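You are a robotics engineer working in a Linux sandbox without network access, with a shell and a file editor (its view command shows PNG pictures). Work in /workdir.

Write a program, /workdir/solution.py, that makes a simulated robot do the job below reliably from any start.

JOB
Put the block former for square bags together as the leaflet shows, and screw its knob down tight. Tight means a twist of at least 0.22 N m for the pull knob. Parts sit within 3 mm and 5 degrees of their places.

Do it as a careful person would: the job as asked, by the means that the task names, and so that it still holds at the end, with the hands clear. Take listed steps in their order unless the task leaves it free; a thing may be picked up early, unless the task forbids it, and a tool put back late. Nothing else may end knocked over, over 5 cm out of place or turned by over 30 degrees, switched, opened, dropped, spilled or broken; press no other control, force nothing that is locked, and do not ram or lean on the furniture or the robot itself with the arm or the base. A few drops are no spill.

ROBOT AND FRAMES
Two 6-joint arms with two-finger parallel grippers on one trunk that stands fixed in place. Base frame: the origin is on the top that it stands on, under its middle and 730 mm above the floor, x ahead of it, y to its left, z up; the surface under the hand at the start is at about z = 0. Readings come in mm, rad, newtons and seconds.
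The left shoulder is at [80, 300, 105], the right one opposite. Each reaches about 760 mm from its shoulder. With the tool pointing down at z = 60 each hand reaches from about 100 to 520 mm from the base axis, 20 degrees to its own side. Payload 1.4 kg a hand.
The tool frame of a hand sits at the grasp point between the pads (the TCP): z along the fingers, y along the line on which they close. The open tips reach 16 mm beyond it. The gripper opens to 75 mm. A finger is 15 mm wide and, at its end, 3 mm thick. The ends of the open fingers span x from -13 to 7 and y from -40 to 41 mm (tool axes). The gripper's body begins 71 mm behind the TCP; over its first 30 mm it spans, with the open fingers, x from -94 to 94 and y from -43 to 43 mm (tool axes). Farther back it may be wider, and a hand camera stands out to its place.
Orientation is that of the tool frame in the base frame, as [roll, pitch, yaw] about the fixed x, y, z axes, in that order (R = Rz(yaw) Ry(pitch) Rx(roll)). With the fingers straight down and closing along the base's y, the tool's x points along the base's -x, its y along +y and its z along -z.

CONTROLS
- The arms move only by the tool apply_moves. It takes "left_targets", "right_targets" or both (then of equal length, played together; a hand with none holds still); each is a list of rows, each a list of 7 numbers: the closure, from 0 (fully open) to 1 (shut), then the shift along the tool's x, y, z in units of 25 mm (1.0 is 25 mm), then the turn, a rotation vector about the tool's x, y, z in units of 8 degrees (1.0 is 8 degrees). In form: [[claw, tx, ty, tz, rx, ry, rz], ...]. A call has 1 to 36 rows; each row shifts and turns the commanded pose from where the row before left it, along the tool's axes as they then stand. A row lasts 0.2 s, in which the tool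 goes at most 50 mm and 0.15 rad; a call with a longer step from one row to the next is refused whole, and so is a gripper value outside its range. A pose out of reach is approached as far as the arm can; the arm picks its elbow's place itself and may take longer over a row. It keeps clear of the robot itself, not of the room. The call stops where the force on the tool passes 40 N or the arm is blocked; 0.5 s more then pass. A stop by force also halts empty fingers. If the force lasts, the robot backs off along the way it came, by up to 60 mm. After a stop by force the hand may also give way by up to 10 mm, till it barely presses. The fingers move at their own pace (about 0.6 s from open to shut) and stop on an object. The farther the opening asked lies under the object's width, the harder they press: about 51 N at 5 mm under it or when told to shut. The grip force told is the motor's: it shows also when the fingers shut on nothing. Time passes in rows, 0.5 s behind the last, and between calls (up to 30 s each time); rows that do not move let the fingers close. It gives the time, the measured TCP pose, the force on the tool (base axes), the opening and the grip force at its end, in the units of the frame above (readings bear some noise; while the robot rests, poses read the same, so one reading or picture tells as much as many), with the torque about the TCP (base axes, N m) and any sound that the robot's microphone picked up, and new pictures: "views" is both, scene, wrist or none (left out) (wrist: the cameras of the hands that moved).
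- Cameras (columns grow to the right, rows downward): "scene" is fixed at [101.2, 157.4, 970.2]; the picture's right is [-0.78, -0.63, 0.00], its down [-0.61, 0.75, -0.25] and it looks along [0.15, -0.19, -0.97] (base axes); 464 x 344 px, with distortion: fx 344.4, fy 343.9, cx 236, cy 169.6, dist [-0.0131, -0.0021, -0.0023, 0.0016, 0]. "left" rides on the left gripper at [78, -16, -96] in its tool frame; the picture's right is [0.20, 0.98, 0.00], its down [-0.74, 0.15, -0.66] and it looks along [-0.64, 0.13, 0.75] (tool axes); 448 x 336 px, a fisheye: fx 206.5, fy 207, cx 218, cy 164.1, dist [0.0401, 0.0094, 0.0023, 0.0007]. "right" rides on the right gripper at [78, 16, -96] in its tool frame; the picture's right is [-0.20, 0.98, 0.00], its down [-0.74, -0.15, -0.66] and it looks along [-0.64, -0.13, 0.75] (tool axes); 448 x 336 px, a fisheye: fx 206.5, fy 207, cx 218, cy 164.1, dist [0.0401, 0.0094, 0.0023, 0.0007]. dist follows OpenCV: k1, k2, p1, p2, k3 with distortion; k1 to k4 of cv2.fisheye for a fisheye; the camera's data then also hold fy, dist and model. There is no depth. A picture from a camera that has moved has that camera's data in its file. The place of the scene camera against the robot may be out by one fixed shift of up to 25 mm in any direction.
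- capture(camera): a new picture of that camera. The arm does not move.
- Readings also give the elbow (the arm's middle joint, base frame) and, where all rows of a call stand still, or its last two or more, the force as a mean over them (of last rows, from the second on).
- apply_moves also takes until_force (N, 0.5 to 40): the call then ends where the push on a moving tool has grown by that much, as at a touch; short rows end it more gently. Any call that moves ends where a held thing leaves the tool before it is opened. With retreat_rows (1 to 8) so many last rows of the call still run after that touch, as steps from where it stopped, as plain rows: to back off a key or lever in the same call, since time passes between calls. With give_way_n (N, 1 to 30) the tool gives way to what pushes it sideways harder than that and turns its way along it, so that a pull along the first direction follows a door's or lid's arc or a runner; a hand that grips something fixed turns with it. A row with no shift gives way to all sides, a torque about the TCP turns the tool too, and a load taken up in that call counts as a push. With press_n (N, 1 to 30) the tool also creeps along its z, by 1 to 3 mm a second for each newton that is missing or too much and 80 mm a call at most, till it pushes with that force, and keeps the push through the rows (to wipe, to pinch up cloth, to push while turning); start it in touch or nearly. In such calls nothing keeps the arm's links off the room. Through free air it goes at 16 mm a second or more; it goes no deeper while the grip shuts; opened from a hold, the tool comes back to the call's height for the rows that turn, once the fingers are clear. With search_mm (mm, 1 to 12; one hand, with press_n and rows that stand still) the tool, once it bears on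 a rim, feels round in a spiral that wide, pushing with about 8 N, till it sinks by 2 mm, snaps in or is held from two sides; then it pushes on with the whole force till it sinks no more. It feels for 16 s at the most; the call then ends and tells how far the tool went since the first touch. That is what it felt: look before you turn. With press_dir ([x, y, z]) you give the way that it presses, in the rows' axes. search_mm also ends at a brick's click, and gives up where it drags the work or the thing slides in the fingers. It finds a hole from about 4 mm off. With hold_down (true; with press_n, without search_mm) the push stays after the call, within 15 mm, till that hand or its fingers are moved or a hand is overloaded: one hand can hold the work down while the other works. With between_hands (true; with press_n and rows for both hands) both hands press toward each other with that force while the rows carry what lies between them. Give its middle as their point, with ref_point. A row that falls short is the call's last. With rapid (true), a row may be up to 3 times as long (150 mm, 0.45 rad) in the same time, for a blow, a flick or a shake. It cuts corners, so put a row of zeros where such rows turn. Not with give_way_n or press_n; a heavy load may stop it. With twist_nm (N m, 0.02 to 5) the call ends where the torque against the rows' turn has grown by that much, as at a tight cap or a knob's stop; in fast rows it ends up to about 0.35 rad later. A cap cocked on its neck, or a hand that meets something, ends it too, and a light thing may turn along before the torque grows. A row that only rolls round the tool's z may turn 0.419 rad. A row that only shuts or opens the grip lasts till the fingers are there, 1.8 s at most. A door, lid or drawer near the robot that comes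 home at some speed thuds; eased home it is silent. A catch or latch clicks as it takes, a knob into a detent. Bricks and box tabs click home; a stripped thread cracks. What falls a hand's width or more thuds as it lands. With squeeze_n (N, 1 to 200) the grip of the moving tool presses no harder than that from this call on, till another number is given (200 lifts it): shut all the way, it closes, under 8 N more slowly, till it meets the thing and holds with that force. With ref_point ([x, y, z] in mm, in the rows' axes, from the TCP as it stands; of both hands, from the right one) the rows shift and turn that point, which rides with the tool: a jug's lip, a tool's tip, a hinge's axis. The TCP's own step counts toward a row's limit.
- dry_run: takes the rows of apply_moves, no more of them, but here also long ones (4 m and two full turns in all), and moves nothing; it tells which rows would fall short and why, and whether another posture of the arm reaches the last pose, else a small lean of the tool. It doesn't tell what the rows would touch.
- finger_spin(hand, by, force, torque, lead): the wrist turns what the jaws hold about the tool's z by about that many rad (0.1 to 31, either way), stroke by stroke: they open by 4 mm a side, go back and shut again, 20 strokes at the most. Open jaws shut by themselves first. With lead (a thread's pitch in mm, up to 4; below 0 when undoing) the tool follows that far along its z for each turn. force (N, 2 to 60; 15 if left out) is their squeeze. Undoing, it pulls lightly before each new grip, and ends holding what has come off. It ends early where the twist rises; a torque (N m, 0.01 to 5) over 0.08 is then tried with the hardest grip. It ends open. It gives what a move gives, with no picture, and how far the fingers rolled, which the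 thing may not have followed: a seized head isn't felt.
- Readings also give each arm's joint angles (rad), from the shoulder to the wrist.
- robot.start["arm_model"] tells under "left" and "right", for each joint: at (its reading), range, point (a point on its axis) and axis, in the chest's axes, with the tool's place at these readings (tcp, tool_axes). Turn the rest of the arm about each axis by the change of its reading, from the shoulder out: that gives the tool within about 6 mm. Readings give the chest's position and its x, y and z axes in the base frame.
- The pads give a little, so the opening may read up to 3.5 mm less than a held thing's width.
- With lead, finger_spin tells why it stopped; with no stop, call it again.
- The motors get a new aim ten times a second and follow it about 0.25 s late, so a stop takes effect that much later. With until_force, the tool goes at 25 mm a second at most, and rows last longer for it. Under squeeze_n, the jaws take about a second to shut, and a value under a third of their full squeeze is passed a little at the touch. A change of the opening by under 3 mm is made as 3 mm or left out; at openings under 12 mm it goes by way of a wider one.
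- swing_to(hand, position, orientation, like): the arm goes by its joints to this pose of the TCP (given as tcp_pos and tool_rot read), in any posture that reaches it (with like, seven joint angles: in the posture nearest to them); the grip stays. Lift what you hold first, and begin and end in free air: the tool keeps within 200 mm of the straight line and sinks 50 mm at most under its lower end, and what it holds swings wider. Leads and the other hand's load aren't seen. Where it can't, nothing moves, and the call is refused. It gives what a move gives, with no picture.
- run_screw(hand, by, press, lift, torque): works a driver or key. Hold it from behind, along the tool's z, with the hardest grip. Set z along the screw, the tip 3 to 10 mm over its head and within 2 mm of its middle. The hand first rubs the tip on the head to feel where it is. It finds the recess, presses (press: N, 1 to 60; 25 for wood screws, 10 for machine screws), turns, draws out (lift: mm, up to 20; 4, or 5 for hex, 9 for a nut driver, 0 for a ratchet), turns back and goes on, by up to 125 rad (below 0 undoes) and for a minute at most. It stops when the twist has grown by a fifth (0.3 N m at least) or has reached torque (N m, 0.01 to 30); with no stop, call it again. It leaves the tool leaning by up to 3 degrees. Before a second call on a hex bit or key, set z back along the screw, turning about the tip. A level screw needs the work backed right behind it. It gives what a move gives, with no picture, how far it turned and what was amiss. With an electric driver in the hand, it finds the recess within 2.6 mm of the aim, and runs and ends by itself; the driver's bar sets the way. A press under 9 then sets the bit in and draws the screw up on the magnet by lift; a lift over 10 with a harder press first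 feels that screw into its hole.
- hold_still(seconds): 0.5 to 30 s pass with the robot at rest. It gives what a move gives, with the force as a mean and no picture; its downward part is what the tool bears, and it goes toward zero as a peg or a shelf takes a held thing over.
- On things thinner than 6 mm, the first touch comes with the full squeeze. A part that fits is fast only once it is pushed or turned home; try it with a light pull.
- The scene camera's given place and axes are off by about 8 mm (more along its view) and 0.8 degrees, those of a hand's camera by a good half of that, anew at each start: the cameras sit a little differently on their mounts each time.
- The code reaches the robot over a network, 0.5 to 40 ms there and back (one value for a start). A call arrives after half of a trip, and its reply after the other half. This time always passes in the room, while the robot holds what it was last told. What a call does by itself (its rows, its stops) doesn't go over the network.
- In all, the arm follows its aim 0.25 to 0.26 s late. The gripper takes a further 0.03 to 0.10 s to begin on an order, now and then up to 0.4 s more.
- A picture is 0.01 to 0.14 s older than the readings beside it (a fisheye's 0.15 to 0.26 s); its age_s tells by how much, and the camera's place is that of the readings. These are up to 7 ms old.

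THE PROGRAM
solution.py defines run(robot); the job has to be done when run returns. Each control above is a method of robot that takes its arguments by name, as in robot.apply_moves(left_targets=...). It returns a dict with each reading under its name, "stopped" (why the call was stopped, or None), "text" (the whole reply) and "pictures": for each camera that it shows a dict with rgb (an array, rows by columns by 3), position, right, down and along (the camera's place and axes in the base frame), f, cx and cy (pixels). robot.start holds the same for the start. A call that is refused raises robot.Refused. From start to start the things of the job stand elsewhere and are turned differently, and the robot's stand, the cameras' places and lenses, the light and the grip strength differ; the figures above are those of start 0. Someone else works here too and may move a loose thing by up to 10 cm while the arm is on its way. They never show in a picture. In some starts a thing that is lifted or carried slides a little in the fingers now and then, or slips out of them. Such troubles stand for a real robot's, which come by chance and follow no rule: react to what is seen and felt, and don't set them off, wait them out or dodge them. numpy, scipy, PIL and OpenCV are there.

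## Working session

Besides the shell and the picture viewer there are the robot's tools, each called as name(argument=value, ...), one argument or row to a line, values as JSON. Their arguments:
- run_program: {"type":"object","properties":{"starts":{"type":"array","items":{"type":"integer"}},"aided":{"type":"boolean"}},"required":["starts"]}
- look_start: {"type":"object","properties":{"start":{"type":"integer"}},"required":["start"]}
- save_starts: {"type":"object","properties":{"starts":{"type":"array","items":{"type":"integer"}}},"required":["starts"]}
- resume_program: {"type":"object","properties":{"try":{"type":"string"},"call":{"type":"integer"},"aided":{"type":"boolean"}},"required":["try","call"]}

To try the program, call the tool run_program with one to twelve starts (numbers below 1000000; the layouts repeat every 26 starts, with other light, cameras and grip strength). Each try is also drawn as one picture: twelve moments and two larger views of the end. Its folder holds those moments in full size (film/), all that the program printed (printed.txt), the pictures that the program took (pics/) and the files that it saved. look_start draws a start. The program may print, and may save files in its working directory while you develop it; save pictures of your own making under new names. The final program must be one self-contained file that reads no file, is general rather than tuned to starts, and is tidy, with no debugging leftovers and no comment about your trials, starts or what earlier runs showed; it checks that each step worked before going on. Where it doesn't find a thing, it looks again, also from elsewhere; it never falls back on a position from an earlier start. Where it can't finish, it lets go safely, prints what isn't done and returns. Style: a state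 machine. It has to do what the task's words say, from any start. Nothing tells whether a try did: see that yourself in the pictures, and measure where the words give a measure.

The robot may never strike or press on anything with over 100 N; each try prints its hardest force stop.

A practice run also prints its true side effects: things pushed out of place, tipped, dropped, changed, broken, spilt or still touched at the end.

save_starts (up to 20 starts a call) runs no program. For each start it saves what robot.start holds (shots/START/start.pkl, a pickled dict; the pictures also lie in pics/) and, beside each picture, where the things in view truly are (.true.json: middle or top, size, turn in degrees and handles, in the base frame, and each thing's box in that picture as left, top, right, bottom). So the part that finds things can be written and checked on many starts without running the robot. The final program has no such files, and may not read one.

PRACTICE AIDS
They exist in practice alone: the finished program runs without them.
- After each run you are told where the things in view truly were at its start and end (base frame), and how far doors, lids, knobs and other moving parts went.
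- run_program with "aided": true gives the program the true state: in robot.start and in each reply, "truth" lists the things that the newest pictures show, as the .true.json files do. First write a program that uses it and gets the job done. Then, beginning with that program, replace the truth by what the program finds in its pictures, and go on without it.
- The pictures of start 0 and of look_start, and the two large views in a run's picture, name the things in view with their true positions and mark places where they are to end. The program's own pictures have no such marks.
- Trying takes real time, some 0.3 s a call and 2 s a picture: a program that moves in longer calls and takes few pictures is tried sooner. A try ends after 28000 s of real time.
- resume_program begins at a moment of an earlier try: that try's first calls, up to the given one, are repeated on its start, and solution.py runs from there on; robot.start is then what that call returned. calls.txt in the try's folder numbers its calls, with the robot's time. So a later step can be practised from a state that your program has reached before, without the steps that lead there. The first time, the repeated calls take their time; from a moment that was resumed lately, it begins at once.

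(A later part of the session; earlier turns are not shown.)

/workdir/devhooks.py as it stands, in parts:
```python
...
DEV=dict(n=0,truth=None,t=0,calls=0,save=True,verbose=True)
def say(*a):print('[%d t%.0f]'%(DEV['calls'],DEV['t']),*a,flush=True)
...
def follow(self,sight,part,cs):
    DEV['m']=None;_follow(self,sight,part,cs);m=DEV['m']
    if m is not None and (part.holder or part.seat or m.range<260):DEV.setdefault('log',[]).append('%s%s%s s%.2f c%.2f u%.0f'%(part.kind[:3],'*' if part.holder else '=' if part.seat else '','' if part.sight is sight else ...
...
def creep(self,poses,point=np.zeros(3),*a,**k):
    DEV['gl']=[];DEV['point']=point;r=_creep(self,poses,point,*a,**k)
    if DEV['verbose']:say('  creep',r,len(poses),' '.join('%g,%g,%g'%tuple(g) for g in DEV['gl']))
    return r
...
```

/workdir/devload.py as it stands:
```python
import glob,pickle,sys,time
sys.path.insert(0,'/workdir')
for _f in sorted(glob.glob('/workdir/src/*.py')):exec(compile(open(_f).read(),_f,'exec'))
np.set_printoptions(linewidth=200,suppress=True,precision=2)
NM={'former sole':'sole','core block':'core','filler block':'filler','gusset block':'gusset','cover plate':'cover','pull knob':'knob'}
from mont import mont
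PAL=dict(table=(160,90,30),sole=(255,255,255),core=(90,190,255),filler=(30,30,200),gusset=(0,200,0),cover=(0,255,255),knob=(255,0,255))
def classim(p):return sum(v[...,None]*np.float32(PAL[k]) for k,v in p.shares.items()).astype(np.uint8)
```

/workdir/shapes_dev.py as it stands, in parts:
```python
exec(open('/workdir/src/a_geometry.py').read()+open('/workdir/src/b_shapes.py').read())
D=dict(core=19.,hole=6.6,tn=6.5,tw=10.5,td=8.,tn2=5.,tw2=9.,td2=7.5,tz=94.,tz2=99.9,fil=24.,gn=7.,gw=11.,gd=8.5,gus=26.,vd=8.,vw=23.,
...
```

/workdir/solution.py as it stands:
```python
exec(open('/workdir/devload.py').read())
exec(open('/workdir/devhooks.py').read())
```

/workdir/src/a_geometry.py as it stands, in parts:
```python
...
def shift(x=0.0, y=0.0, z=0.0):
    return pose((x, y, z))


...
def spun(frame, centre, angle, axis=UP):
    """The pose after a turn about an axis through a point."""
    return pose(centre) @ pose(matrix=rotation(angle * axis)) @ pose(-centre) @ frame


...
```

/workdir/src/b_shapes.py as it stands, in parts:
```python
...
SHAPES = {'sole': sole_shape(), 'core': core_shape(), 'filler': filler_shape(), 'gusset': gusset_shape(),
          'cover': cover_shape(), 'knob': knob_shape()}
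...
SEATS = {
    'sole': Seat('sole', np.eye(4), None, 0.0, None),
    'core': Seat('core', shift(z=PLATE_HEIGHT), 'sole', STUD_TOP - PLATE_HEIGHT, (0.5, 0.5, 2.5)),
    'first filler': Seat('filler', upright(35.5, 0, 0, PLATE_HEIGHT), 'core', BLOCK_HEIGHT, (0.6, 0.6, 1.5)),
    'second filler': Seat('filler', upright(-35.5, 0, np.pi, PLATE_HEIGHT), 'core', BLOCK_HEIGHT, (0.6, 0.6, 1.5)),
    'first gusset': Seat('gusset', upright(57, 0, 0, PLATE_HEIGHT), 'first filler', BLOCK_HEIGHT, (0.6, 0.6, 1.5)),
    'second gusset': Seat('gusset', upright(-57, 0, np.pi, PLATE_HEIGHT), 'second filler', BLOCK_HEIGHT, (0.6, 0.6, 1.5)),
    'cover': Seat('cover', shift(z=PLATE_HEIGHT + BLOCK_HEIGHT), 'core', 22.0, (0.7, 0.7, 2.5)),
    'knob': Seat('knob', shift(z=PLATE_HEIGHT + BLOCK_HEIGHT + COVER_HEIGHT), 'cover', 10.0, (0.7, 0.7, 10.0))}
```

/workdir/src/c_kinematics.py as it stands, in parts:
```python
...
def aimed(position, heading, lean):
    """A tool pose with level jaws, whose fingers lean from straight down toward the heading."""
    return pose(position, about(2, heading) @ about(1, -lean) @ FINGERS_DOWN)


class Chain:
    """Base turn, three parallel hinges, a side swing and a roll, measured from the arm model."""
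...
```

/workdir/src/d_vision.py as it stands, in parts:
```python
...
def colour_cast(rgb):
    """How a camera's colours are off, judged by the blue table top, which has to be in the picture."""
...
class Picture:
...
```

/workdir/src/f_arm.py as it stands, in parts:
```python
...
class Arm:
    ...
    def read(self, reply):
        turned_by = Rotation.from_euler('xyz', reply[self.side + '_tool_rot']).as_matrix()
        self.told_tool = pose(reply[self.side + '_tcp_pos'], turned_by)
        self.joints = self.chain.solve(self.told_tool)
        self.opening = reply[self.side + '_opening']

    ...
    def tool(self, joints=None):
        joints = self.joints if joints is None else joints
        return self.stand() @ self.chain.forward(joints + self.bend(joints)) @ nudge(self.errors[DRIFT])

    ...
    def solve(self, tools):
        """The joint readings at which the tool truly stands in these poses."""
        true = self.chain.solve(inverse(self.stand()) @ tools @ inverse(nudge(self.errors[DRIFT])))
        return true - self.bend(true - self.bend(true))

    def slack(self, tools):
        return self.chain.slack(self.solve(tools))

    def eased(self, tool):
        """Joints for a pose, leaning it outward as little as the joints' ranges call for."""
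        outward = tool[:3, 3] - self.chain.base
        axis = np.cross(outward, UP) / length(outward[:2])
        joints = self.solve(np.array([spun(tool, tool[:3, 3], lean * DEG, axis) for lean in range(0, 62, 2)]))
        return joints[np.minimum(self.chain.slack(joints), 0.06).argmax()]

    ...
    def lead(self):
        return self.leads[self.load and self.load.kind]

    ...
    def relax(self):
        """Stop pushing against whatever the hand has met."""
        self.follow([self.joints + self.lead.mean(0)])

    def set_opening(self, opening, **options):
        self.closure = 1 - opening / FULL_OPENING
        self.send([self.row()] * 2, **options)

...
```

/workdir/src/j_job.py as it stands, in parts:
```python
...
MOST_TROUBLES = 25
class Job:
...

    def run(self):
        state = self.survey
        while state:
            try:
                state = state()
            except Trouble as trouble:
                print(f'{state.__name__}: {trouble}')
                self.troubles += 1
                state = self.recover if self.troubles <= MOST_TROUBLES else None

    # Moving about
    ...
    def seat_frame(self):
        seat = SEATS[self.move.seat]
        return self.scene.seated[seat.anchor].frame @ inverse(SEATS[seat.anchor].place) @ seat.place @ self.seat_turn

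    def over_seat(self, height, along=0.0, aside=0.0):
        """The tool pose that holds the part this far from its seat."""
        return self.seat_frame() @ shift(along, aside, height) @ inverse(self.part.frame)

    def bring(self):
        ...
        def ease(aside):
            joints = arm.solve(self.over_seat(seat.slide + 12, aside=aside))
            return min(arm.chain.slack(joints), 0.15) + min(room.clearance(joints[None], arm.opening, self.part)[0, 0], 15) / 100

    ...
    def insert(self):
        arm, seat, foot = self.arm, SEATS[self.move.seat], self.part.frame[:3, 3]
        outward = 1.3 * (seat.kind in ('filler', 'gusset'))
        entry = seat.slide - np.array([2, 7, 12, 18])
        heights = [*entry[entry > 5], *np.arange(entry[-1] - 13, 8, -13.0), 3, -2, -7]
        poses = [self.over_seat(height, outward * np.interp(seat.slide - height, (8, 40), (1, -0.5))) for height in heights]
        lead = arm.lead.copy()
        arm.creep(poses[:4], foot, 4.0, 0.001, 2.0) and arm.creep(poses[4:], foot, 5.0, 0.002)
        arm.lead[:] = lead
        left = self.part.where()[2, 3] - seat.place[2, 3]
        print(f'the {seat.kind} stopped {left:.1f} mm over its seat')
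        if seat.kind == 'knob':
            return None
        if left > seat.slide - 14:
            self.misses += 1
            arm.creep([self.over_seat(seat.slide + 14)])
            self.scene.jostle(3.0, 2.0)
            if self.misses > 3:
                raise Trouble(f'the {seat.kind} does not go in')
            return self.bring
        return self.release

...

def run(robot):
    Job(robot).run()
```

```bash
cd /workdir && ls runs/015_start2 | grep -v 'dbg_\|look_'; grep -v '^\s*$' runs/015_start10/printed.txt | grep -v 'creep True' | cut -c1-60,100-260 | tail -95
```

```text
calls.txt
film
film.png
joints.pkl
pics
printed.txt
solution.py
[130 t226] look 28 l fil* s0.86 c0.95 u0, cor= s0.88 c0.91 u   0.4 103.5] yaw -0.1 | true [-36.1   0.2 103. ] yaw 0 tilt 0
[132 t229]   creep False 4 1,-1.3,2.7 1.2,-0.9,7.4
the filler stopped 100.8 mm over its seat
[135 t234] look 29 l fil* s0.83 c0.96 u0, cor= s0.87 c0.95 u 132.2] yaw 0.4 | true [-34.1  58.2 131.1] yaw 1 tilt 1
[137 t236] look 30 l fil* s0.83 c0.96 u0, cor= s0.85 c0.92 u 112.2] yaw 0.4 | true [-34.1  58.2 111.1] yaw 1 tilt 0
[140 t242]   settle miss 0.5 2.5,1.2,1.1 -0.1,-0.4,-0.9
[141 t243] look 31 l fil* s0.85 c0.95 u0, cor= s0.85 c0.89 u   0.2 103.2] yaw -0.0 | true [-37.2   0.1 102.9] yaw 0 tilt 0
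[144 t250]   settle miss 0.2 -1.6,-0.1,-0.7 0.2,-0.3,1.3 0,-
[145 t251] look 32 l fil* s0.87 c0.96 u0, cor= s0.87 c0.91 u  -0.2 104. ] yaw 0.0 | true [-36.2  -0.9 103.9] yaw 0 tilt 0
[157 t266]   creep False 8 1.1,0.2,-0.2 0.7,-0.1,0.3 0.7,-0.2.1 0.6,-0.2,1.6 0.5,-0.6,6.8
the filler stopped 0.4 mm over its seat
[161 t271] look 33 l cor= s0.85 c0.93 u1, fil= s0.90 c0.84 u
the right hand takes the filler to its seat
[165 t283] look 34 r gus s0.81 c0.98 u16, fil s0.93 c0.94 u1 u1, sol= s0.59 c0.75 u3 
[168 t288] look 35 r gus s0.80 c0.98 u6, fil s0.88 c0.94 u0,u2, sol= FAIL s0.43 c0.75 u1 
[176 t298] look 36 r gus s0.82 c0.98 u7, fil* s0.86 c0.94 u2 u0, sol= FAIL s0.37 c0.70 u1 
/workdir/src/g_scene.py:191: RuntimeWarning: invalid value e
  cells = np.round((points[..., :2] - TABLE_CELLS[0, 0, :2])
[178 t304] look 37 r fil* s0.90 c0.92 u0, fil= s0.89 c0.90 u2 u0 est [ 36.8  60.8 130.9] yaw 0.0 | true [ 37.8  60.2 130.3] yaw 0 tilt 1
[180 t306] look 38 r fil* s0.92 c0.92 u0, fil= s0.84 c0.90 u7 u0 est [ 36.1  61.2 105.4] yaw 0.4 | true [ 36.8  61.4 104.2] yaw 0 tilt 1
[187 t322]   settle miss 0.5 0.8,1,-2.7 -0.7,-2.1,-5.4 1.8,-.3,0.3
[188 t322] look 39 r fil* s0.91 c0.91 u0, cor= s0.93 c0.85 uue [ 35.8  -3.3 104.1] yaw -1 tilt 0
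[190 t328]   settle miss 0.4 -0.5,-0.6,-0.5 0.2,0.3,-0.1
[191 t328] look 40 r fil* s0.90 c0.91 u0, cor= s0.94 c0.86 uue [ 36.7  -1.3 104.1] yaw -1 tilt 0
[203 t344]   creep False 8 0.2,0.7,0.7 -0.1,1.6,1.3 0.6,1.6,5 1.2,1.3,3 1.2,1.4,7.9
the filler stopped 1.2 mm over its seat
[207 t349] look 41 r fil= s0.89 c0.91 u2, cor= s0.94 c0.84 u
the left hand takes the gusset to its seat
[211 t365] look 42 l gus s0.81 c0.98 u1 
[214 t369] look 43 l gus s0.83 c0.98 u3 
[222 t380] look 44 l gus* s0.71 c0.94 u0 
[224 t384] look 45 l gus* s0.77 c0.93 u0, fil= s0.75 c0.94 u9 u1 est [ 20.6  57.2 130. ] yaw 0.4 | true [ 20.3  57.6 128.9] yaw 0 tilt 1
[226 t387] look 46 l gus* s0.77 c0.94 u0, fil= s0.76 c0.94 u2 u1 est [ 20.6  59.  112.3] yaw 0.2 | true [ 19.1  58.6 110.8] yaw 0 tilt 0
[229 t393]   settle miss 0.4 2.1,-0,-2.2 0.2,-0.4,0.5
[230 t394] look 47 l gus* s0.75 c0.93 u0, fil= s0.80 c0.93 ue [ 23.2  -1.4 103. ] yaw 0 tilt 0
[231 t396]   settle miss 0.5 0.4,-0.3,0.8
[232 t397] look 48 l gus* s0.75 c0.93 u0, fil= s0.81 c0.93 ue [ 22.2  -1.5 103. ] yaw 0 tilt 0
[244 t414]   creep False 8 0.2,0.3,-0.3 0.1,0.9,-0.8 0.4,0.9.8 0.7,0.5,3.2 0.5,0.1,8.1
the gusset stopped 1.0 mm over its seat
[248 t418] look 49 l gus= s0.70 c0.98 u1, fil= s0.68 c0.66 u c-0.36 u2, fil= s0.71 c0.70 u0 
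the right hand takes the gusset to a free spot
[252 t433] look 50 r gus s0.90 c0.93 u1, cor= s0.94 c0.72 u11 c0.34 u0, gus= FAIL s0.93 c0.26 u0 
[255 t437] look 51 r gus s0.88 c0.94 u1 
[263 t447] look 52 r gus* s0.83 c0.92 u1 
[265 t455] look 53 r gus* s0.91 c0.97 u0, gus= s0.89 c0.98 u3 u3, sol= FAIL s0.47 c0.14 u5, fil= s0.96 c0.87 u1 
[273 t464] look 54 r gus s0.92 c0.98 u2, gus= s0.90 c0.98 u1 u1, sol= s0.63 c0.40 u10, fil= s0.95 c0.89 u0 
the left hand takes the gusset to its seat
[278 t479] look 55 l gus s0.86 c0.97 u1, gus= s0.86 c0.98 u0 u1, sol= s0.58 c0.59 u2, fil= s0.88 c0.91 u0 
[281 t483] look 56 l gus s0.86 c0.98 u1, gus= s0.85 c0.98 u1 u1, sol= s0.65 c0.42 u5, fil= s0.92 c0.90 u0 
[289 t493] look 57 l gus* s0.83 c0.96 u1, gus= s0.85 c0.98 u1 u1, sol= FAIL s0.73 c-0.73 u3, fil= s0.94 c0.92 u0 
[291 t500] look 58 l gus* s0.84 c0.93 u0 est [ 23.6  61.9 13 yaw 0 tilt 2
[293 t502] look 59 l gus* s0.88 c0.94 u0, fil= s0.92 c0.92 uue [ 23.   60.6 106.8] yaw 0 tilt 1
[302 t522]   settle miss 0.9 1.1,0.8,-2.3 -1.5,0,1.1 0.8,-0.1,-0.2 0.2,0.4,-2.4 0.5,-0.1,1.8
[303 t522] look 60 l gus* s0.85 c0.93 u0, fil= s0.91 c0.89 uue [ 23.2   1.7 105. ] yaw 1 tilt 0
[307 t531]   settle miss 0.6 0.4,0.9,-0.2 1,0.7,-0.6 -0.1,-1
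[308 t532] look 61 l gus* s0.86 c0.94 u0, fil= s0.90 c0.89 uue [ 22.3   1.6 102.9] yaw 1 tilt 0
[310 t535]   creep False 4 0.9,-0.4,2.8 1.1,-1.1,7.6
the gusset stopped 101.0 mm over its seat
[313 t540] look 62 l gus* s0.87 c0.94 u2, fil= s0.90 c0.93 uue [ 23.4  60.3 132.8] yaw 0 tilt 1
[315 t542] look 63 l gus* s0.89 c0.94 u0, fil= s0.91 c0.90 ue [ 21.4  58.3 106.8] yaw 0 tilt 1
[320 t552]   settle miss 0.3 -1,0.2,-0.2 0.2,0.1,-2.3 0.4,-0
[321 t553] look 64 l gus* s0.85 c0.93 u0, fil= s0.90 c0.89 uue [ 23.5   1.3 101.9] yaw 0 tilt 0
[323 t556]   creep False 4 0.8,-0.4,2.5 0.6,-1.1,7.5
the gusset stopped 101.1 mm over its seat
[326 t560] look 65 l gus* s0.85 c0.93 u0, fil= s0.88 c0.93 uue [ 23.7  60.4 131.7] yaw 0 tilt 1
[328 t563] look 66 l gus* s0.87 c0.94 u0, fil= s0.92 c0.91 ue [ 20.6  61.3 109.7] yaw 0 tilt 0
[332 t571]   settle miss 0.3 0.7,-0.6,0.1 -0.6,0.4,-0.5 0,-0
[333 t572] look 67 l gus* s0.85 c0.93 u0, fil= s0.87 c0.90 uue [ 23.7   0.3 102.8] yaw 0 tilt 1
[345 t588]   creep False 8 0.5,-0.7,0.6 -0.3,-0.5,-0.7 -0.3,-0,-0 0.3,-0.5,1.6 0.3,-0.5,6.1
the gusset stopped -0.2 mm over its seat
[349 t593] look 68 l fil= FAIL s0.49 c0.85 u1, cor= s0.90 c0 c0.91 u0 
the left hand takes the cover to its seat
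[352 t601] look 69 l cov s0.93 c0.97 u4, gus= s0.70 c0.97 u1 u0, sol= FAIL s0.33 c-0.45 u1, fil= s0.78 c0.56 u1, gus= s0.80 c0.35 u0 
[355 t605] look 70 l cov s0.67 c0.87 u6, gus= s0.70 c0.96 u11 u0, sol= FAIL s0.45 c-0.56 u5, fil= s0.77 c0.47 u0, gus= FAIL s0.81 c-0.00 u0 
[363 t615] look 71 l cov* s0.88 c0.97 u1, gus= s0.76 c0.97 u c0.69 u0, sol= FAIL s0.42 c-0.55 u6, fil= FAIL s0.75 c0.28 u0, gus= FAIL s0.74 c-0.26 u0 
[365 t622] look 72 l cov* s0.82 c0.97 u0, gus= s0.84 c0.95 u3 u1, sol= FAIL s0.24 c-0.89 u0, fil= s0.78 c0.79 u1, gus= s0.90 c0.87 u1 est [ -1.7 -64.3 104. ] yaw -0.1 | true [ -1.6 -64.4 103.8] yaw 1 tilt 0
[367 t625] look 73 l cov* s0.88 c0.98 u0, gus= s0.90 c0.96 u2 u2, sol= FAIL s0.22 c-1.02 u1, fil= s0.78 c0.76 u1, gus= s0.89 c0.79 u1 est [ -0.8 -64.1  84.4] yaw 0.5 | true [  0.5 -64.3  83.8] yaw 1 tilt 1
[371 t633]   settle miss 0.1 1.8,0.2,-3.2 0.5,-0.8,0.5 -0.1,
[372 t634] look 74 l cov* s0.87 c0.97 u0, gus= s0.62 c0.97 u[ 0.4 -0.3 82. ] yaw 1 tilt 0
[378 t642]   creep False 2 0.5,0.6,1.5 0.2,0.5,6.5
the cover stopped 0.3 mm over its seat
[382 t647] look 75 l cov= s0.96 c0.99 u0, gus= s0.63 c0.95 u
the left hand takes the knob to its seat
[385 t655] look 76 l kno s0.83 c0.64 u1 
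[388 t659] look 77 l kno s0.82 c0.76 u1 
[396 t668] look 78 l kno* s0.76 c0.89 u1 
[398 t675] look 79 l kno* s0.76 c0.77 u0, cov= s0.92 c0.98 u6 u0, cor= s0.86 c0.87 u0, sol= FAIL s0.77 c0.27 u1, fil= s0.77 c0.62 u0, gus= s0.70 c0.78 u0 est [ 52.5 -29.4  60.9] yaw 59.9 | true [ 52.  -29.1  60. ] yaw 17 
[400 t677] look 80 l kno* s0.76 c0.66 u0, cov= s0.93 c0.98 u1 u0, cor= s0.87 c0.87 u0, sol= FAIL s0.79 c0.23 u1, fil= s0.81 c0.64 u0, gus= s0.72 c0.75 u0 est [ 49.3 -33.7  41.9] yaw 60.1 | true [ 49. -33.  41.] yaw 18 til
[405 t688]   settle miss 0.7 3,-1.8,-2.4 0.4,-1.3,-2.5 -0.6,
[406 t689] look 81 l kno* s0.70 c0.71 u2, cov= s0.94 c0.98 u2 u1, cor= s0.90 c0.87 u1, sol= FAIL s0.00 c-35.41 u0, fil= s0.84 c0.84 u1, gus= s0.85 c0.93 u0 est [-0.7 -0.1 37.8] yaw 59.9 | true [-1.  1. 38.] yaw 17 tilt 2
[409 t696]   settle miss 0.5 0.6,-0.4,-0.6 -0.2,0.7,-0.2 0.4
[410 t697] look 82 l kno* s0.72 c0.71 u0, cov= s0.94 c0.99 u7 u1, gus= s0.85 c0.92 u0, sol= FAIL s0.00 c-36.54 u0, fil= s0.83 c0.83 u1, gus= s0.85 c0.93 u0 est [-0.2 -0.3 37.2] yaw 59.3 | true [-0.1 -0.1 37. ] yaw 17 tilt
[413 t702]   creep False 4 -0.1,-0.1,0.3 -1.1,-0.7,3.4 -0.4,
the knob stopped 6.0 mm over its seat
[413 t702] real 731 s
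```

View /workdir/runs/015_start2/film/11_555s.png

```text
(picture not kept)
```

```bash
cd /workdir && ls tmp | head -80; ls pics | head
```

```text
a.png
b.png
cls.py
col.pkl
col.py
cov.py
dims.pkl
feas.py
fing.py
finger.pkl
fingfit.py
fingfit2.py
fits.pkl
fr.py
jl.py
kdbg.py
kn.py
kn2.py
lay.png
lay.py
layouts.pkl
ldbg.py
lrect.py
m0.png
m1.png
m2.png
plan.py
s0.png
surv.out
surv.py
```

```bash
cd /workdir && cat tmp/lrect.py | head -40; python -c "
import cv2,glob
fs=sorted(glob.glob('runs/015_start2/pics/*.png'));print(fs[:12])
ims=[cv2.resize(cv2.imread(f),None,fx=1,fy=1) for f in fs[:12] if 'scene' not in f]
import numpy as np
from mont import mont
" ; cat mont.py
```

```text
exec(open('/workdir/tmp/surv.py').read().split("if __name__")[0])
ims=[]
for d,i in(('012_start7',11),('012_start16',2)):
    s=int(d.split('start')[-1]);D=pickle.load(open(f'runs/{d}/log.pkl','rb'));e=D['log'][i];p=Picture(e['pic'],colour_cast(D['start']['pictures'][e['side']]['rgb']))
    L=[t for t in LAY[s] if t['name']=='leaflet'][0];slope=(LEAFLET_RIDGE-LEAFLET_FRONT)/297
    X,U=np.meshgrid(np.arange(-250,250.),np.arange(330,-30.,-1));P=LEAFLET_FRONT+X[...,None]*(1,0,0)+U[...,None]*slope
    px=p.project(carry(inverse(p.told_pose)@upright(*L['centre'][:2],L['yaw']*DEG),P)).astype(np.float32)
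    im=cv2.remap(np.ascontiguousarray(e['pic']['rgb'][...,::-1]),px[...,0],px[...,1],cv2.INTER_CUBIC);cv2.rectangle(im,(40,33),(460,330),(0,0,255));ims.append(im)
mont(ims,2,'tmp/a.png',1)
['runs/015_start2/pics/000_left.png', 'runs/015_start2/pics/000_right.png', 'runs/015_start2/pics/000_scene.png', 'runs/015_start2/pics/005_left.png', 'runs/015_start2/pics/007_left.png', 'runs/015_start2/pics/010_left.png', 'runs/015_start2/pics/013_right.png', 'runs/015_start2/pics/016_right.png', 'runs/015_start2/pics/018_right.png', 'runs/015_start2/pics/024_left.png', 'runs/015_start2/pics/027_left.png', 'runs/015_start2/pics/030_left.png']
import sys, cv2, numpy as np
def mont(ims, cols, out, scale=1):
    ims=[cv2.imread(i) if isinstance(i,str) else i for i in ims]
    h=max(i.shape[0] for i in ims); w=max(i.shape[1] for i in ims)
    rows=(len(ims)+cols-1)//cols
    M=np.zeros((rows*h,cols*w,3),np.uint8)
    for k,i in enumerate(ims):
        M[(k//cols)*h:(k//cols)*h+i.shape[0],(k%cols)*w:(k%cols)*w+i.shape[1]]=i
    if scale!=1: M=cv2.resize(M,None,fx=scale,fy=scale,interpolation=cv2.INTER_CUBIC)
    cv2.imwrite(out,M)
if __name__=='__main__':
    mont(sys.argv[4:],int(sys.argv[2]),sys.argv[1],float(sys.argv[3]))
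```

```bash
cd /workdir && python mont.py tmp/a.png 2 2 runs/015_start2/pics/007_left.png runs/015_start2/pics/010_left.png runs/015_start2/pics/016_right.png runs/015_start2/pics/018_right.png
```

```text
(no output)
```

View /workdir/tmp/a.png

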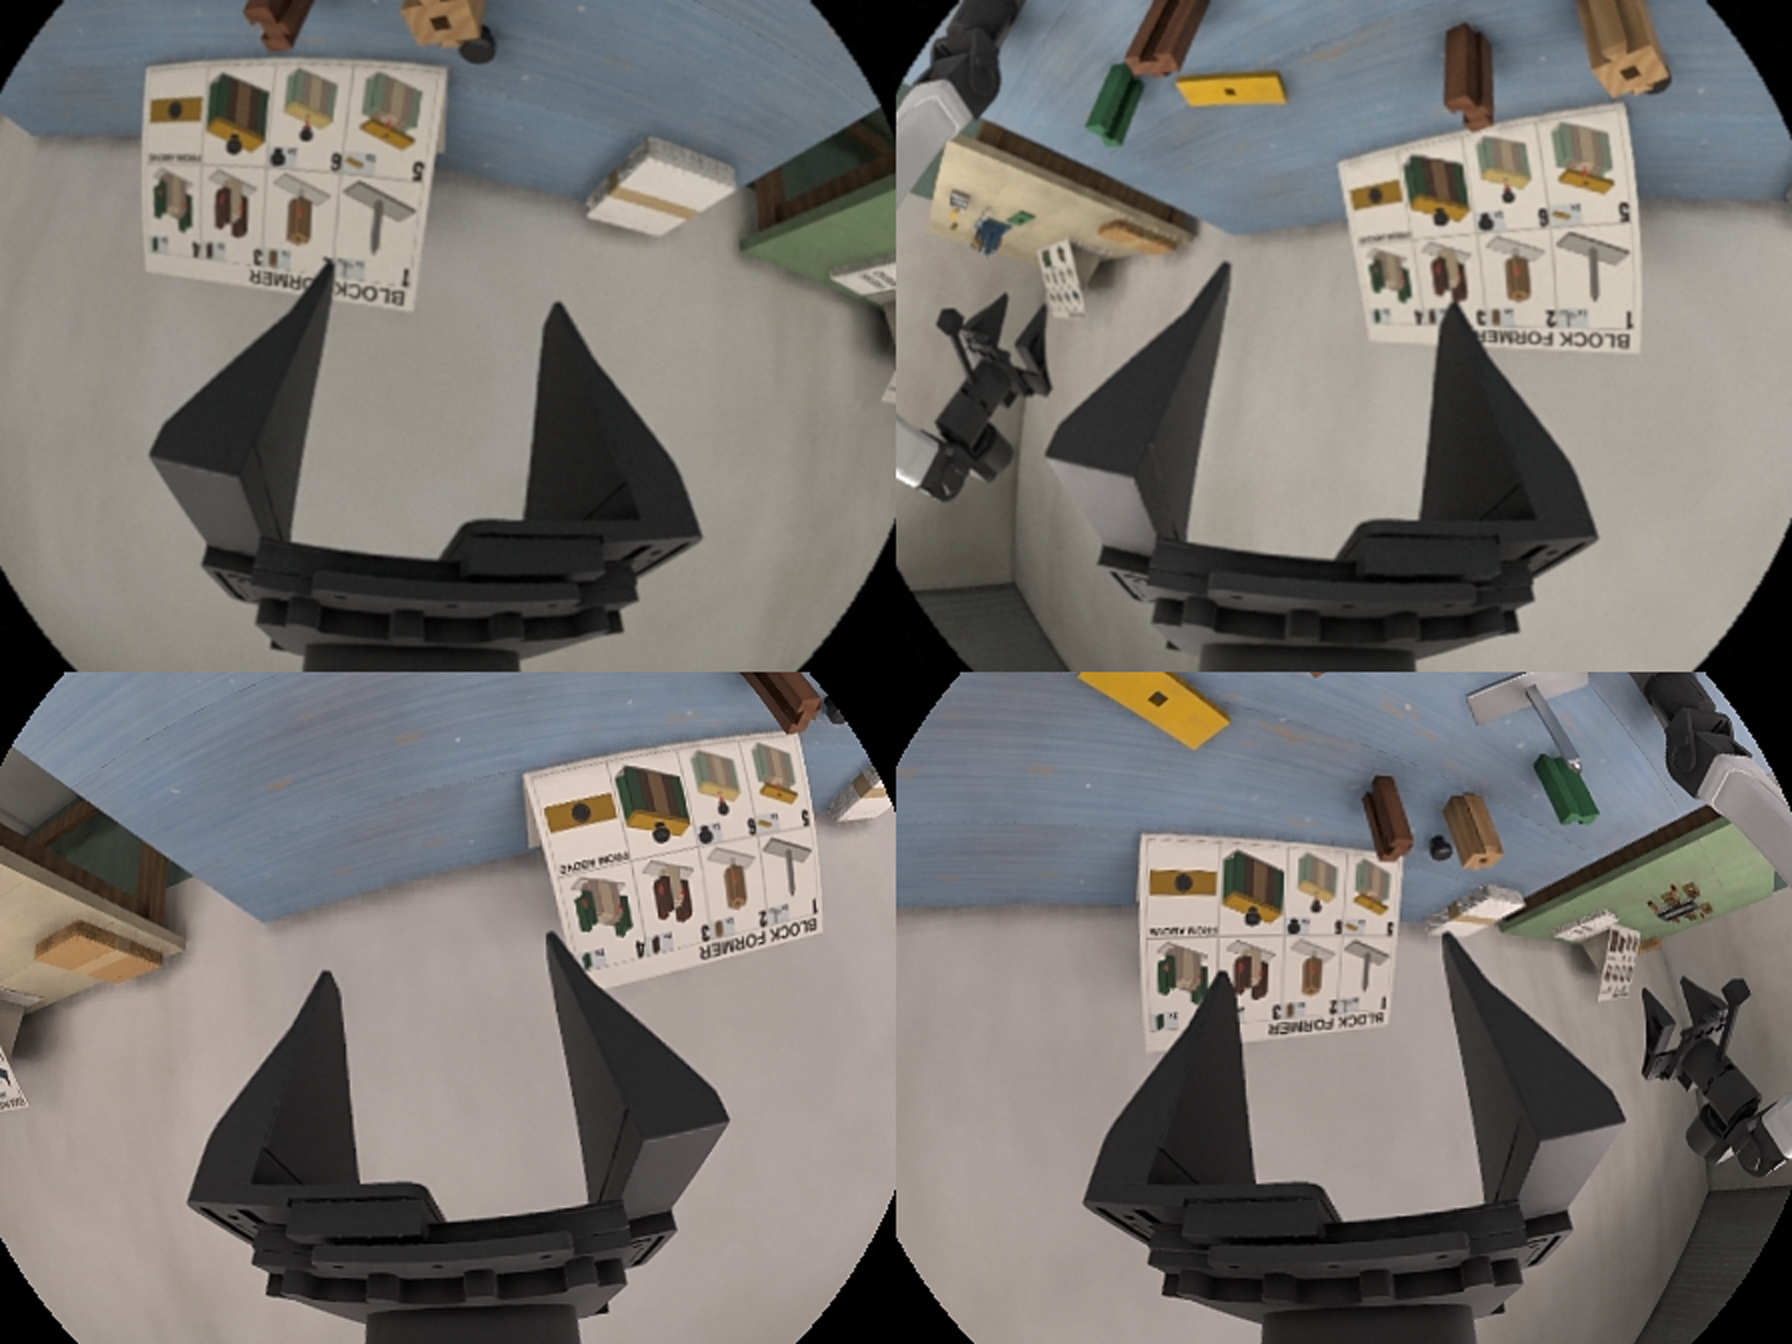

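```bash
cd /workdir && cat > tmp/feas2.py <<'EOF'
exec(open('/workdir/devload.py').read())
st=pickle.load(open('shots/2/start.pkl','rb'))
ch=Chain(st['arm_model']['left'],np.array(st['chest position']))
print(ch.limits,ch.base,ch.links,ch.reach)
for z in (136,140,145,150,160):
  for lean in (0,2,4,8):
    rs=np.arange(100,450,10);t=np.array([aimed(ch.base+(r,0,z),0,lean*DEG) for r in rs]);j=ch.solve(t);s=ch.slack(j)
    print(z,lean,'r ok',rs[s>0.0][[0,-1]] if (s>0).any() else None,'>0.05',rs[s>0.05][[0,-1]] if (s>0.05).any() else None,'best %.3f at %d'%(s.max(),rs[s.argmax()]))
for r in (150,200,250,300,350,400):
    print(r,ch.solve(aimed(ch.base+(r,0,145),0,0)))
EOF
OMP_NUM_THREADS=1 python tmp/feas2.py
```

```text
[[-2.58  3.02]
 [-1.54  2.06]
 [ 0.03  3.05]
 [-1.54  1.54]
 [ 0.03  3.11]
 [-2.06  2.06]] [ 60.  299.9   0. ] [[ 20.    -0.   105.1 ]
 [ -0.06  -0.   264.04]
 [-59.95   0.   245.02]
 [  0.01   0.    73.91]] [ 44.02   0.03 166.3 ]
136 0 r ok [100 360] >0.05 [100 350] best 0.177 at 230
136 2 r ok [100 380] >0.05 [100 370] best 0.206 at 240
136 4 r ok [100 400] >0.05 [100 380] best 0.237 at 240
136 8 r ok [100 430] >0.05 [100 420] best 0.302 at 260
140 0 r ok [100 360] >0.05 [110 340] best 0.161 at 230
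140 2 r ok [100 380] >0.05 [110 360] best 0.190 at 240
140 4 r ok [100 390] >0.05 [100 380] best 0.221 at 240
140 8 r ok [100 420] >0.05 [100 410] best 0.286 at 260
145 0 r ok [100 350] >0.05 [120 330] best 0.141 at 230
145 2 r ok [100 370] >0.05 [110 350] best 0.171 at 240
145 4 r ok [100 390] >0.05 [110 370] best 0.201 at 240
145 8 r ok [100 420] >0.05 [100 410] best 0.266 at 260
150 0 r ok [110 340] >0.05 [130 320] best 0.121 at 230
150 2 r ok [100 360] >0.05 [120 340] best 0.151 at 240
150 4 r ok [100 380] >0.05 [120 360] best 0.181 at 240
150 8 r ok [100 410] >0.05 [100 400] best 0.246 at 260
160 0 r ok [130 320] >0.05 [170 280] best 0.081 at 230
160 2 r ok [120 340] >0.05 [150 320] best 0.111 at 230
160 4 r ok [110 360] >0.05 [140 340] best 0.141 at 240
160 8 r ok [100 400] >0.05 [120 380] best 0.206 at 260
150 [ 0.   -0.29  2.    1.44  1.57  0.  ]
200 [ 0.   -0.1   1.85  1.4   1.57  0.  ]
250 [0.   0.08 1.66 1.4  1.57 0.  ]
300 [0.   0.28 1.42 1.44 1.57 0.  ]
350 [0.   0.5  1.12 1.52 1.57 0.  ]
400 [0.   0.81 0.59 1.73 1.57 0.  ]
```

```bash
cd /workdir && tail -4 runs/015_start2/calls.txt | cut -c1-200; head -3 runs/015_start2/calls.txt | cut -c1-200; python - <<'EOF'
import pickle
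d=pickle.load(open('/workdir/runs/015_start2/look_067.pkl','rb'))
for t in d['truth']:print(t)
EOF
```

```text
330 550.7 s apply_moves
331 551.4 s apply_moves
332 553.7 s apply_moves
333 555.2 s apply_moves
1 4.7 s apply_moves
2 8.8 s apply_moves
3 9.7 s apply_moves
{'name': 'former sole', 'centre': [259.0, 71.0, 63.0], 'size': [139.0, 50.0, 125.0], 'yaw': -74.0, 'tilt': 0, 'foot_top_z': [0.0, 125.0]}
{'name': 'core block', 'centre': [260.0, 71.0, 56.0], 'size': [54.0, 50.0, 100.0], 'yaw': -73.0, 'tilt': 0, 'foot_top_z': [6.0, 106.0]}
{'name': 'filler block', 'centre': [250.0, 104.0, 56.0], 'size': [32.0, 50.0, 100.0], 'yaw': 107.0, 'tilt': 0, 'foot_top_z': [6.0, 106.0]}
{'name': 'gusset block', 'centre': [243.0, 125.0, 56.0], 'size': [26.0, 50.0, 100.0], 'yaw': 108.0, 'tilt': 0, 'foot_top_z': [6.0, 106.0]}
{'name': 'filler block', 'centre': [271.0, 37.0, 56.0], 'size': [32.0, 50.0, 100.0], 'yaw': -73.0, 'tilt': 0, 'foot_top_z': [6.0, 106.0]}
{'name': 'gusset block', 'centre': [277.0, 18.0, 56.0], 'size': [26.0, 50.0, 100.0], 'yaw': -73.0, 'tilt': 0, 'foot_top_z': [6.0, 106.0]}
{'name': 'cover plate', 'centre': [260.0, 71.0, 112.0], 'size': [139.0, 50.0, 12.0], 'yaw': 107.0, 'tilt': 0, 'foot_top_z': [106.0, 118.0]}
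{'name': 'pull knob', 'centre': [261.0, 72.0, 149.0], 'size': [38.0, 38.0, 35.0], 'yaw': -147.0, 'tilt': 3, 'foot_top_z': [130.0, 168.0]}
{'name': 'leaflet', 'centre': [650.0, 63.0, 133.0], 'size': [420.0, 193.0, 265.0], 'yaw': -84.0, 'tilt': 0, 'foot_top_z': [0.0, 265.0]}
```

```bash
cd /workdir && python - <<'EOF'
import re
s=open('src/b_shapes.py').read()
s=s.replace("'core', 22.0,","'core', 19.0,").replace("'cover', 10.0,","'cover', 7.0,")
open('src/b_shapes.py','w').write(s)
s=open('src/j_job.py').read()
s=s.replace("""    def run(self):
        state = self.survey
        while state:
            try:
                state = state()
            except Trouble as trouble:
                print(f'{state.__name__}: {trouble}')
                self.troubles += 1
                state = self.recover if self.troubles <= MOST_TROUBLES else None
""","""    def run(self, state):
        while state:
            state = self.step(state)

    def step(self, state):
        try:
            return state()
        except Trouble as trouble:
            print(f'{state.__name__}: {trouble}')
            self.troubles += 1
            return self.recover if self.troubles <= MOST_TROUBLES else None
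""").replace("    Job(robot).run()","    job = Job(robot)\n    job.run(job.survey)")
s=s.replace("joints = arm.solve(self.over_seat(seat.slide + 12, aside=aside))","joints = np.nan_to_num(arm.solve(self.over_seat(seat.slide + 12, aside=aside)))")
s=s.replace("""        arm, seat, foot = self.arm, SEATS[self.move.seat], self.part.frame[:3, 3]
""","""        arm, seat, foot = self.arm, SEATS[self.move.seat], self.part.frame[:3, 3]
        if seat.kind == 'knob':
            return None
""")
open('src/j_job.py','w').write(s)
s=open('devhooks.py').read()
s=s[:s.index('def run(robot):')]+'''
import types
_mod=types.ModuleType('devjob');sys.modules['devjob']=_mod
for _k,_v in list(globals().items()):
    if isinstance(_v,type) and _k in('Job','Rig','Arm','Chain','Belief','Scene','Part','Planner','Shape','Grasp','Move','Seat','Match','EdgeView','Picture','Sight'):
        _v.__module__='devjob';setattr(_mod,_k,_v)
class _P(pickle.Pickler):
    def persistent_id(self,o):
        if o is DEV.get('robot'):return 'robot'
        if isinstance(o,Sight):return 'none'
        if isinstance(o,Picture):return 'overview'
        if isinstance(o,Shape):
            for k,v in SHAPES.items():
                if v is o:return 'shape:'+k
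class _U(pickle.Unpickler):
    def persistent_load(self,i):
        if i.startswith('shape:'):return SHAPES[i[6:]]
        if i=='overview':return Picture(DEV['overview'],colour_cast(DEV['overview']['rgb']))
        return DEV['robot'] if i=='robot' else None
def load_job(name,call,robot=None):
    DEV['robot']=robot or object();f=sorted(glob.glob('/workdir/runs/%s/job_%03d_*.pkl'%(name,call)))[-1]
    DEV['overview']=pickle.load(open('/workdir/runs/%s/overview.pkl'%name,'rb'))
    job,state,n=_U(open(f,'rb')).load();DEV['calls']=call;DEV['n']=n
    return job,getattr(job,state)
_step=Job.step
def step(self,state):
    DEV['steps']=DEV.get('steps',0)+1
    if state.__name__!='survey':_P(open('job_%03d_%03d_%s.pkl'%(DEV['calls'],DEV['steps'],state.__name__),'wb')).dump((self,state.__name__,DEV['n']))
    if DEV['verbose']:say('STATE',state.__name__)
    return _step(self,state)
Job.step=step
def begin(robot):
    global JOB
    DEV['robot']=robot
    if robot.start['t']>0.5:
        name,call=open('/workdir/tmp/resume.txt').read().split()[:2];JOB,state=load_job(name,int(call),robot)
    else:
        JOB=Job(robot);state=JOB.survey;DEV['overview']=robot.start['pictures']['scene']
    pickle.dump(DEV['overview'],open('overview.pkl','wb'))
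    return JOB,state
def run(robot):
    job,state=begin(robot)
    try:job.run(state)
    finally:pickle.dump(JL,open('joints.pkl','wb'))
    say('real %.0f s'%(time.time()-_T0));print(' '*2000)
'''
open('devhooks.py','w').write(s)
EOF
OMP_NUM_THREADS=1 python -c "
exec(open('solution.py').read())
print('ok')"
```

```text
ok
```

run_program(
  starts=[1,5,7,8],
  aided=true,
)

```text
start 1: the program ran to its end; ended at 632 s after 372 calls; force stops 0; side effects: bf knob is still touched; picture: runs/016_start1/film.png
truly, at the start (base frame, mm): former sole middle [173.0, 105.0, 63.0], turned 174.0 degrees; core block middle [401.0, 120.0, 50.0], turned 24.0 degrees; filler block middle [403.0, 223.0, 50.0], turned 172.0 degrees; gusset block middle [279.0, -47.0, 50.0], turned 28.0 degrees; filler block middle [319.0, -398.0, 50.0], turned 147.0 degrees; gusset block middle [477.0, -175.0, 50.0], turned -38.0 degrees; cover plate middle [140.0, -147.0, 6.0], turned 70.0 degrees; pull knob middle [174.0, 189.0, 18.0], turned 37.0 degrees; banded white bag stack middle [660.0, 510.0, 19.0], turned 2.0 degrees; leaflet middle [649.0, -30.0, 133.0], turned -91.0 degrees
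truly, at the end (base frame, mm): former sole middle [171.0, 45.0, 63.0], turned 90.0 degrees; core block middle [172.0, 45.0, 56.0], turned -89.0 degrees; filler block middle [172.0, 80.0, 56.0], turned 91.0 degrees; gusset block middle [172.0, -12.0, 56.0], turned -89.0 degrees; filler block middle [172.0, 10.0, 56.0], turned -89.0 degrees; gusset block middle [171.0, 102.0, 56.0], turned 90.0 degrees; cover plate middle [171.0, 44.0, 112.0], turned -89.0 degrees; pull knob middle [172.0, 45.0, 146.0], turned -98.0 degrees
FAIL s0.00 c-0.13 u0 est [ 1.  -0.2 33. ] yaw -30.6 | true [ 2.  -0.1 33. ] yaw -10 tilt 2
[371 t632]   settle miss 0.3 0.1,-0.3,1.3 0.4,1,0 1.2,-0.4,-0 0.1,-0.3,-0.4
[372 t632] look 73 l kno* s0.66 c0.68 u1, cov= s0.87 c0.92 u5, gus= s0.77 c0.87 u1, fil= FAIL s0.43 c-0.09 u0, cor= FAIL s0.58 c0.22 u0, sol= FAIL s0.00 c-4.10 u0, fil= FAIL s0.00 c-0.33 u0, gus= FAIL s0.00 c-0.11 u0 est [ 0.  -0.4 33.8] yaw -31.1 | true [ 1.  -1.1 34. ] yaw -9 tilt 2
[372 t632] STATE insert
[372 t632] real 641 s

start 5: the program ran to its end; ended at 653 s after 388 calls; force stops 0; side effects: bf knob is still touched; picture: runs/016_start5/film.png
truly, at the start (base frame, mm): former sole middle [394.0, 232.0, 63.0], turned 166.0 degrees; core block middle [512.0, 483.0, 50.0], turned -18.0 degrees; filler block middle [397.0, 457.0, 50.0], turned -154.0 degrees; gusset block middle [309.0, 93.0, 50.0], turned -106.0 degrees; filler block middle [13.0, 136.0, 50.0], turned -71.0 degrees; gusset block middle [215.0, 1.0, 50.0], turned 39.0 degrees; cover plate middle [190.0, 214.0, 6.0], turned 16.0 degrees; pull knob middle [535.0, 240.0, 18.0], turned -104.0 degrees; leaflet middle [538.0, -15.0, 133.0], turned -141.0 degrees
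truly, at the end (base frame, mm): former sole middle [186.0, 19.0, 63.0], turned 89.0 degrees; core block middle [186.0, 18.0, 56.0], turned -90.0 degrees; filler block middle [187.0, 53.0, 56.0], turned 89.0 degrees; gusset block middle [186.0, -38.0, 56.0], turned -90.0 degrees; filler block middle [186.0, -17.0, 56.0], turned -90.0 degrees; gusset block middle [187.0, 75.0, 56.0], turned 89.0 degrees; cover plate middle [186.0, 18.0, 112.0], turned -91.0 degrees; pull knob middle [186.0, 19.0, 147.0], turned 114.0 degrees; leaflet middle [538.0, -15.0, 133.0], turned -141.0 degrees
u0, cor= FAIL s0.00 c-18.54 u0, sol= FAIL s0.00 c-22.65 u0, fil= FAIL s0.00 c-7.07 u0, gus= FAIL s0.00 c-0.72 u0 est [ 0.9 -0.2 34.8] yaw -31.1 | true [ 1.9 -0.  35. ] yaw 23 tilt 3
[387 t652]   settle miss 0.5 0.2,0,-1.4 0.7,0.2,1 -0.4,-0.3,0.6
[388 t653] look 78 l kno* s0.65 c0.61 u0, cov= s0.95 c0.98 u1, gus= s0.77 c0.94 u0, sol= FAIL s0.00 c-19.50 u0, gus= FAIL s0.00 c-0.73 u0 est [-0.3  0.4 34.9] yaw -30.7 | true [ 0.9 -0.  35. ] yaw 25 tilt 3
[388 t653] STATE insert
[388 t653] real 735 s

start 7: the program ran to its end; ended at 648 s after 385 calls; force stops 0; side effects: bf knob is still touched; picture: runs/016_start7/film.png
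truly, at the start (base frame, mm): former sole middle [468.0, -24.0, 63.0], turned -80.0 degrees; core block middle [208.0, 310.0, 50.0], turned 36.0 degrees; filler block middle [278.0, 200.0, 50.0], turned -82.0 degrees; gusset block middle [331.0, -170.0, 50.0], turned 162.0 degrees; filler block middle [297.0, -75.0, 50.0], turned 6.0 degrees; gusset block middle [167.0, -16.0, 50.0], turned 28.0 degrees; cover plate middle [236.0, -224.0, 6.0], turned 64.0 degrees; pull knob middle [350.0, 60.0, 18.0], turned 111.0 degrees; banded white bag stack middle [660.0, 510.0, 19.0], turned 2.0 degrees; leaflet middle [636.0, -9.0, 133.0], turned -88.0 degrees
truly, at the end (base frame, mm): former sole middle [179.0, 48.0, 63.0], turned -90.0 degrees; core block middle [180.0, 48.0, 56.0], turned -89.0 degrees; filler block middle [180.0, 13.0, 56.0], turned -90.0 degrees; gusset block middle [181.0, -8.0, 56.0], turned -89.0 degrees; filler block middle [179.0, 83.0, 56.0], turned 91.0 degrees; gusset block middle [179.0, 104.0, 56.0], turned 91.0 degrees; cover plate middle [179.0, 48.0, 112.0], turned 91.0 degrees; pull knob middle [179.0, 48.0, 147.0], turned 134.0 degrees
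2. ] yaw 44 tilt 3
[377 t632] STATE align
[378 t634]   creep True 1 1,-0.9,-3.1
[384 t647]   settle miss 0.6 1.2,3.1,-1.3 -0.7,-1.2,1.2 -1.1,-0.3,-0.5 0.4,1.6,0.4 -0.4,-0.9,-0.8 -0.1,0.1,1.2
[385 t648] look 77 r kno* s0.81 c0.69 u0, cov= s0.96 c0.98 u2, gus= s0.83 c0.95 u0, fil= s0.94 c0.74 u0, cor= s0.92 c0.90 u0, sol= FAIL s0.85 c0.12 u3, fil= s0.91 c0.68 u0, gus= s0.93 c0.85 u0 est [ 0.5  0.4 35.7] yaw -29.3 | true [ 0.1 -0.1 35. ] yaw 43 tilt 3
[385 t648] STATE insert
[385 t648] real 688 s

start 8: the program ran to its end; ended at 646 s after 387 calls; force stops 0; side effects: bf knob is still touched; picture: runs/016_start8/film.png
truly, at the start (base frame, mm): former sole middle [311.0, 169.0, 63.0], turned 148.0 degrees; core block middle [74.0, 123.0, 50.0], turned -160.0 degrees; filler block middle [405.0, -31.0, 50.0], turned -62.0 degrees; gusset block middle [414.0, 219.0, 50.0], turned -179.0 degrees; filler block middle [266.0, -17.0, 50.0], turned -141.0 degrees; gusset block middle [224.0, -322.0, 50.0], turned 55.0 degrees; cover plate middle [228.0, -205.0, 6.0], turned 19.0 degrees; pull knob middle [478.0, 91.0, 18.0], turned 22.0 degrees; banded white bag stack middle [660.0, 510.0, 19.0], turned 2.0 degrees; leaflet middle [646.0, -29.0, 133.0], turned -91.0 degrees
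truly, at the end (base frame, mm): former sole middle [172.0, -24.0, 63.0], turned 91.0 degrees; core block middle [172.0, -24.0, 56.0], turned -88.0 degrees; filler block middle [172.0, -60.0, 56.0], turned -88.0 degrees; gusset block middle [171.0, 32.0, 56.0], turned 92.0 degrees; filler block middle [171.0, 11.0, 56.0], turned 92.0 degrees; gusset block middle [173.0, -81.0, 56.0], turned -89.0 degrees; cover plate middle [172.0, -24.0, 112.0], turned 92.0 degrees; pull knob middle [171.0, -24.0, 147.0], turned -41.0 degrees
.6  40.4] yaw 29.7 | true [ 29.1 -53.   40.1] yaw 47 tilt 2
[382 t636] STATE align
[383 t639]   creep True 1 1.3,-0.3,-0.2
[386 t645]   settle miss 0.5 1.6,-2.6,-0.1 0.5,0.8,-0.4 -0.4,-0.4,-0.1
[387 t646] look 78 l kno* s0.72 c0.70 u0, cov= s0.94 c0.98 u1, gus= s0.59 c0.87 u0, fil= s0.93 c0.75 u0, cor= s0.88 c0.87 u0, sol= FAIL s0.80 c-0.33 u3, fil= s0.85 c0.61 u2, gus= s0.91 c0.86 u1 est [ 0.3  0.5 35.3] yaw 29.1 | true [-0.  1. 35.] yaw 47 tilt 2
[387 t646] STATE insert
[387 t646] real 657 s
```

```bash
cd /workdir && echo "016_start1 372" > tmp/resume.txt && cat > solution.py <<'EOF'
exec(open('/workdir/devload.py').read())
exec(open('/workdir/devhooks.py').read())
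exec(open('/workdir/tmp/exp.py').read())
EOF
cat > tmp/exp.py <<'EOF'
def tell(job,tag,pic=True):
    arm=job.arm;r=DEV['last'] if 'last' in DEV else None
    s=''
    if r:s='F %s M %s op %.1f'%(r[arm.side+'_force'],r[arm.side+'_moment'],arm.opening)
    if pic:
        t=job.rig.call('capture',camera='scene').get('truth') or []
        s+=' | '+' '.join('%s %s y%g t%g'%(x['name'].split()[-2][:3]+x['name'].split()[-1][:3],x['centre'],x['yaw'],x['tilt']) for x in t if x['name'] in('pull knob','former sole','cover plate','core block'))
        ex=[{k:v for k,v in x.items() if k not in('name','centre','size','yaw','tilt','foot_top_z')} for x in t if x['name']=='pull knob']
        if ex and ex[0]:s+=str(ex)
    say(tag,'tcp',arm.tool()[:3,3].round(1),s)
def sweep(arm,poses,**k):
    J=np.array([arm.eased(p) for p in poses]);step=np.diff(np.vstack([arm.joints,J]),axis=0)
    path=J+arm.lead.mean(0)+np.clip(step/0.004,-1,1)*(arm.lead[1]-arm.lead[0])/2
    return arm.follow(list(path),pace=24.0,**k)
def run(robot):
    job,state=begin(robot);arm,part=job.arm,job.part;DEV['verbose']=False
    tell(job,'start')
    foot=part.frame[:3,3]
    arm.creep([job.over_seat(h) for h in (8,5,2)],foot,99,0.001,2.0);tell(job,'down')
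    axis=job.seat_frame()[:3,3];base=job.over_seat(2)
    angs=np.arange(-120,121,5);ok=angs[arm.slack(np.array([spun(base,axis,a*DEG) for a in angs]))>0.08];say('range',ok[0],ok[-1])
    lo=ok[0];hi=min(ok[-1],lo+120)//30*30;now=0
    for n in range(8):
        r=sweep(arm,[spun(base,axis,a*DEG) for a in np.linspace(now,lo,max(2,int((now-lo)/6)))[1:]]);tell(job,'turned %d'%(now-lo))
        if n==0:print(r['text'])
        arm.relax();arm.set_opening(52);tell(job,'open')
        base=shift(z=-0.4)@base
        up=shift(z=5)@base;hi=lo+120
        sweep(arm,[spun(up,axis,a*DEG) for a in np.linspace(lo,hi,20)]);arm.set_opening(0);tell(job,'shut',False);now=hi
    say('real %.0f s'%(time.time()-_T0));print(' '*2000)
EOF
```

```text
(no output)
```

resume_program(
  try="016_start1",
  call=372,
  aided=true,
)

```text
start 1: the program crashed; ended at 632 s after 1 calls; force stops 0; side effects: bf knob is still touched; picture: runs/017_start1/film.png
truly, at the start (base frame, mm): former sole middle [173.0, 105.0, 63.0], turned 174.0 degrees; core block middle [401.0, 120.0, 50.0], turned 24.0 degrees; filler block middle [403.0, 223.0, 50.0], turned 172.0 degrees; gusset block middle [279.0, -47.0, 50.0], turned 28.0 degrees; filler block middle [319.0, -398.0, 50.0], turned 147.0 degrees; gusset block middle [477.0, -175.0, 50.0], turned -38.0 degrees; cover plate middle [140.0, -147.0, 6.0], turned 70.0 degrees; pull knob middle [174.0, 189.0, 18.0], turned 37.0 degrees; banded white bag stack middle [660.0, 510.0, 19.0], turned 2.0 degrees; leaflet middle [649.0, -30.0, 133.0], turned -91.0 degrees
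truly, at the end (base frame, mm): former sole middle [171.0, 45.0, 63.0], turned 90.0 degrees; core block middle [172.0, 45.0, 56.0], turned -89.0 degrees; filler block middle [172.0, 80.0, 56.0], turned 91.0 degrees; gusset block middle [172.0, -12.0, 56.0], turned -89.0 degrees; filler block middle [172.0, 10.0, 56.0], turned -89.0 degrees; gusset block middle [171.0, 102.0, 56.0], turned 90.0 degrees; cover plate middle [171.0, 44.0, 112.0], turned -89.0 degrees; pull knob middle [172.0, 45.0, 146.0], turned -98.0 degrees
Traceback (most recent call last):
  File "<string>", line 17, in run
  File "<string>", line 6, in tell
  File "<string>", line 7, in call
  File "/workdir/src/f_arm.py", line 224, in call
    arm.read(reply)
    ~~~~~~~~^^^^^^^
  File "/workdir/src/f_arm.py", line 56, in read
    turned_by = Rotation.from_euler('xyz', reply[self.side + '_tool_rot']).as_matrix()
                                           ~~~~~^^^^^^^^^^^^^^^^^^^^^^^^^
KeyError: 'left_tool_rot'
```

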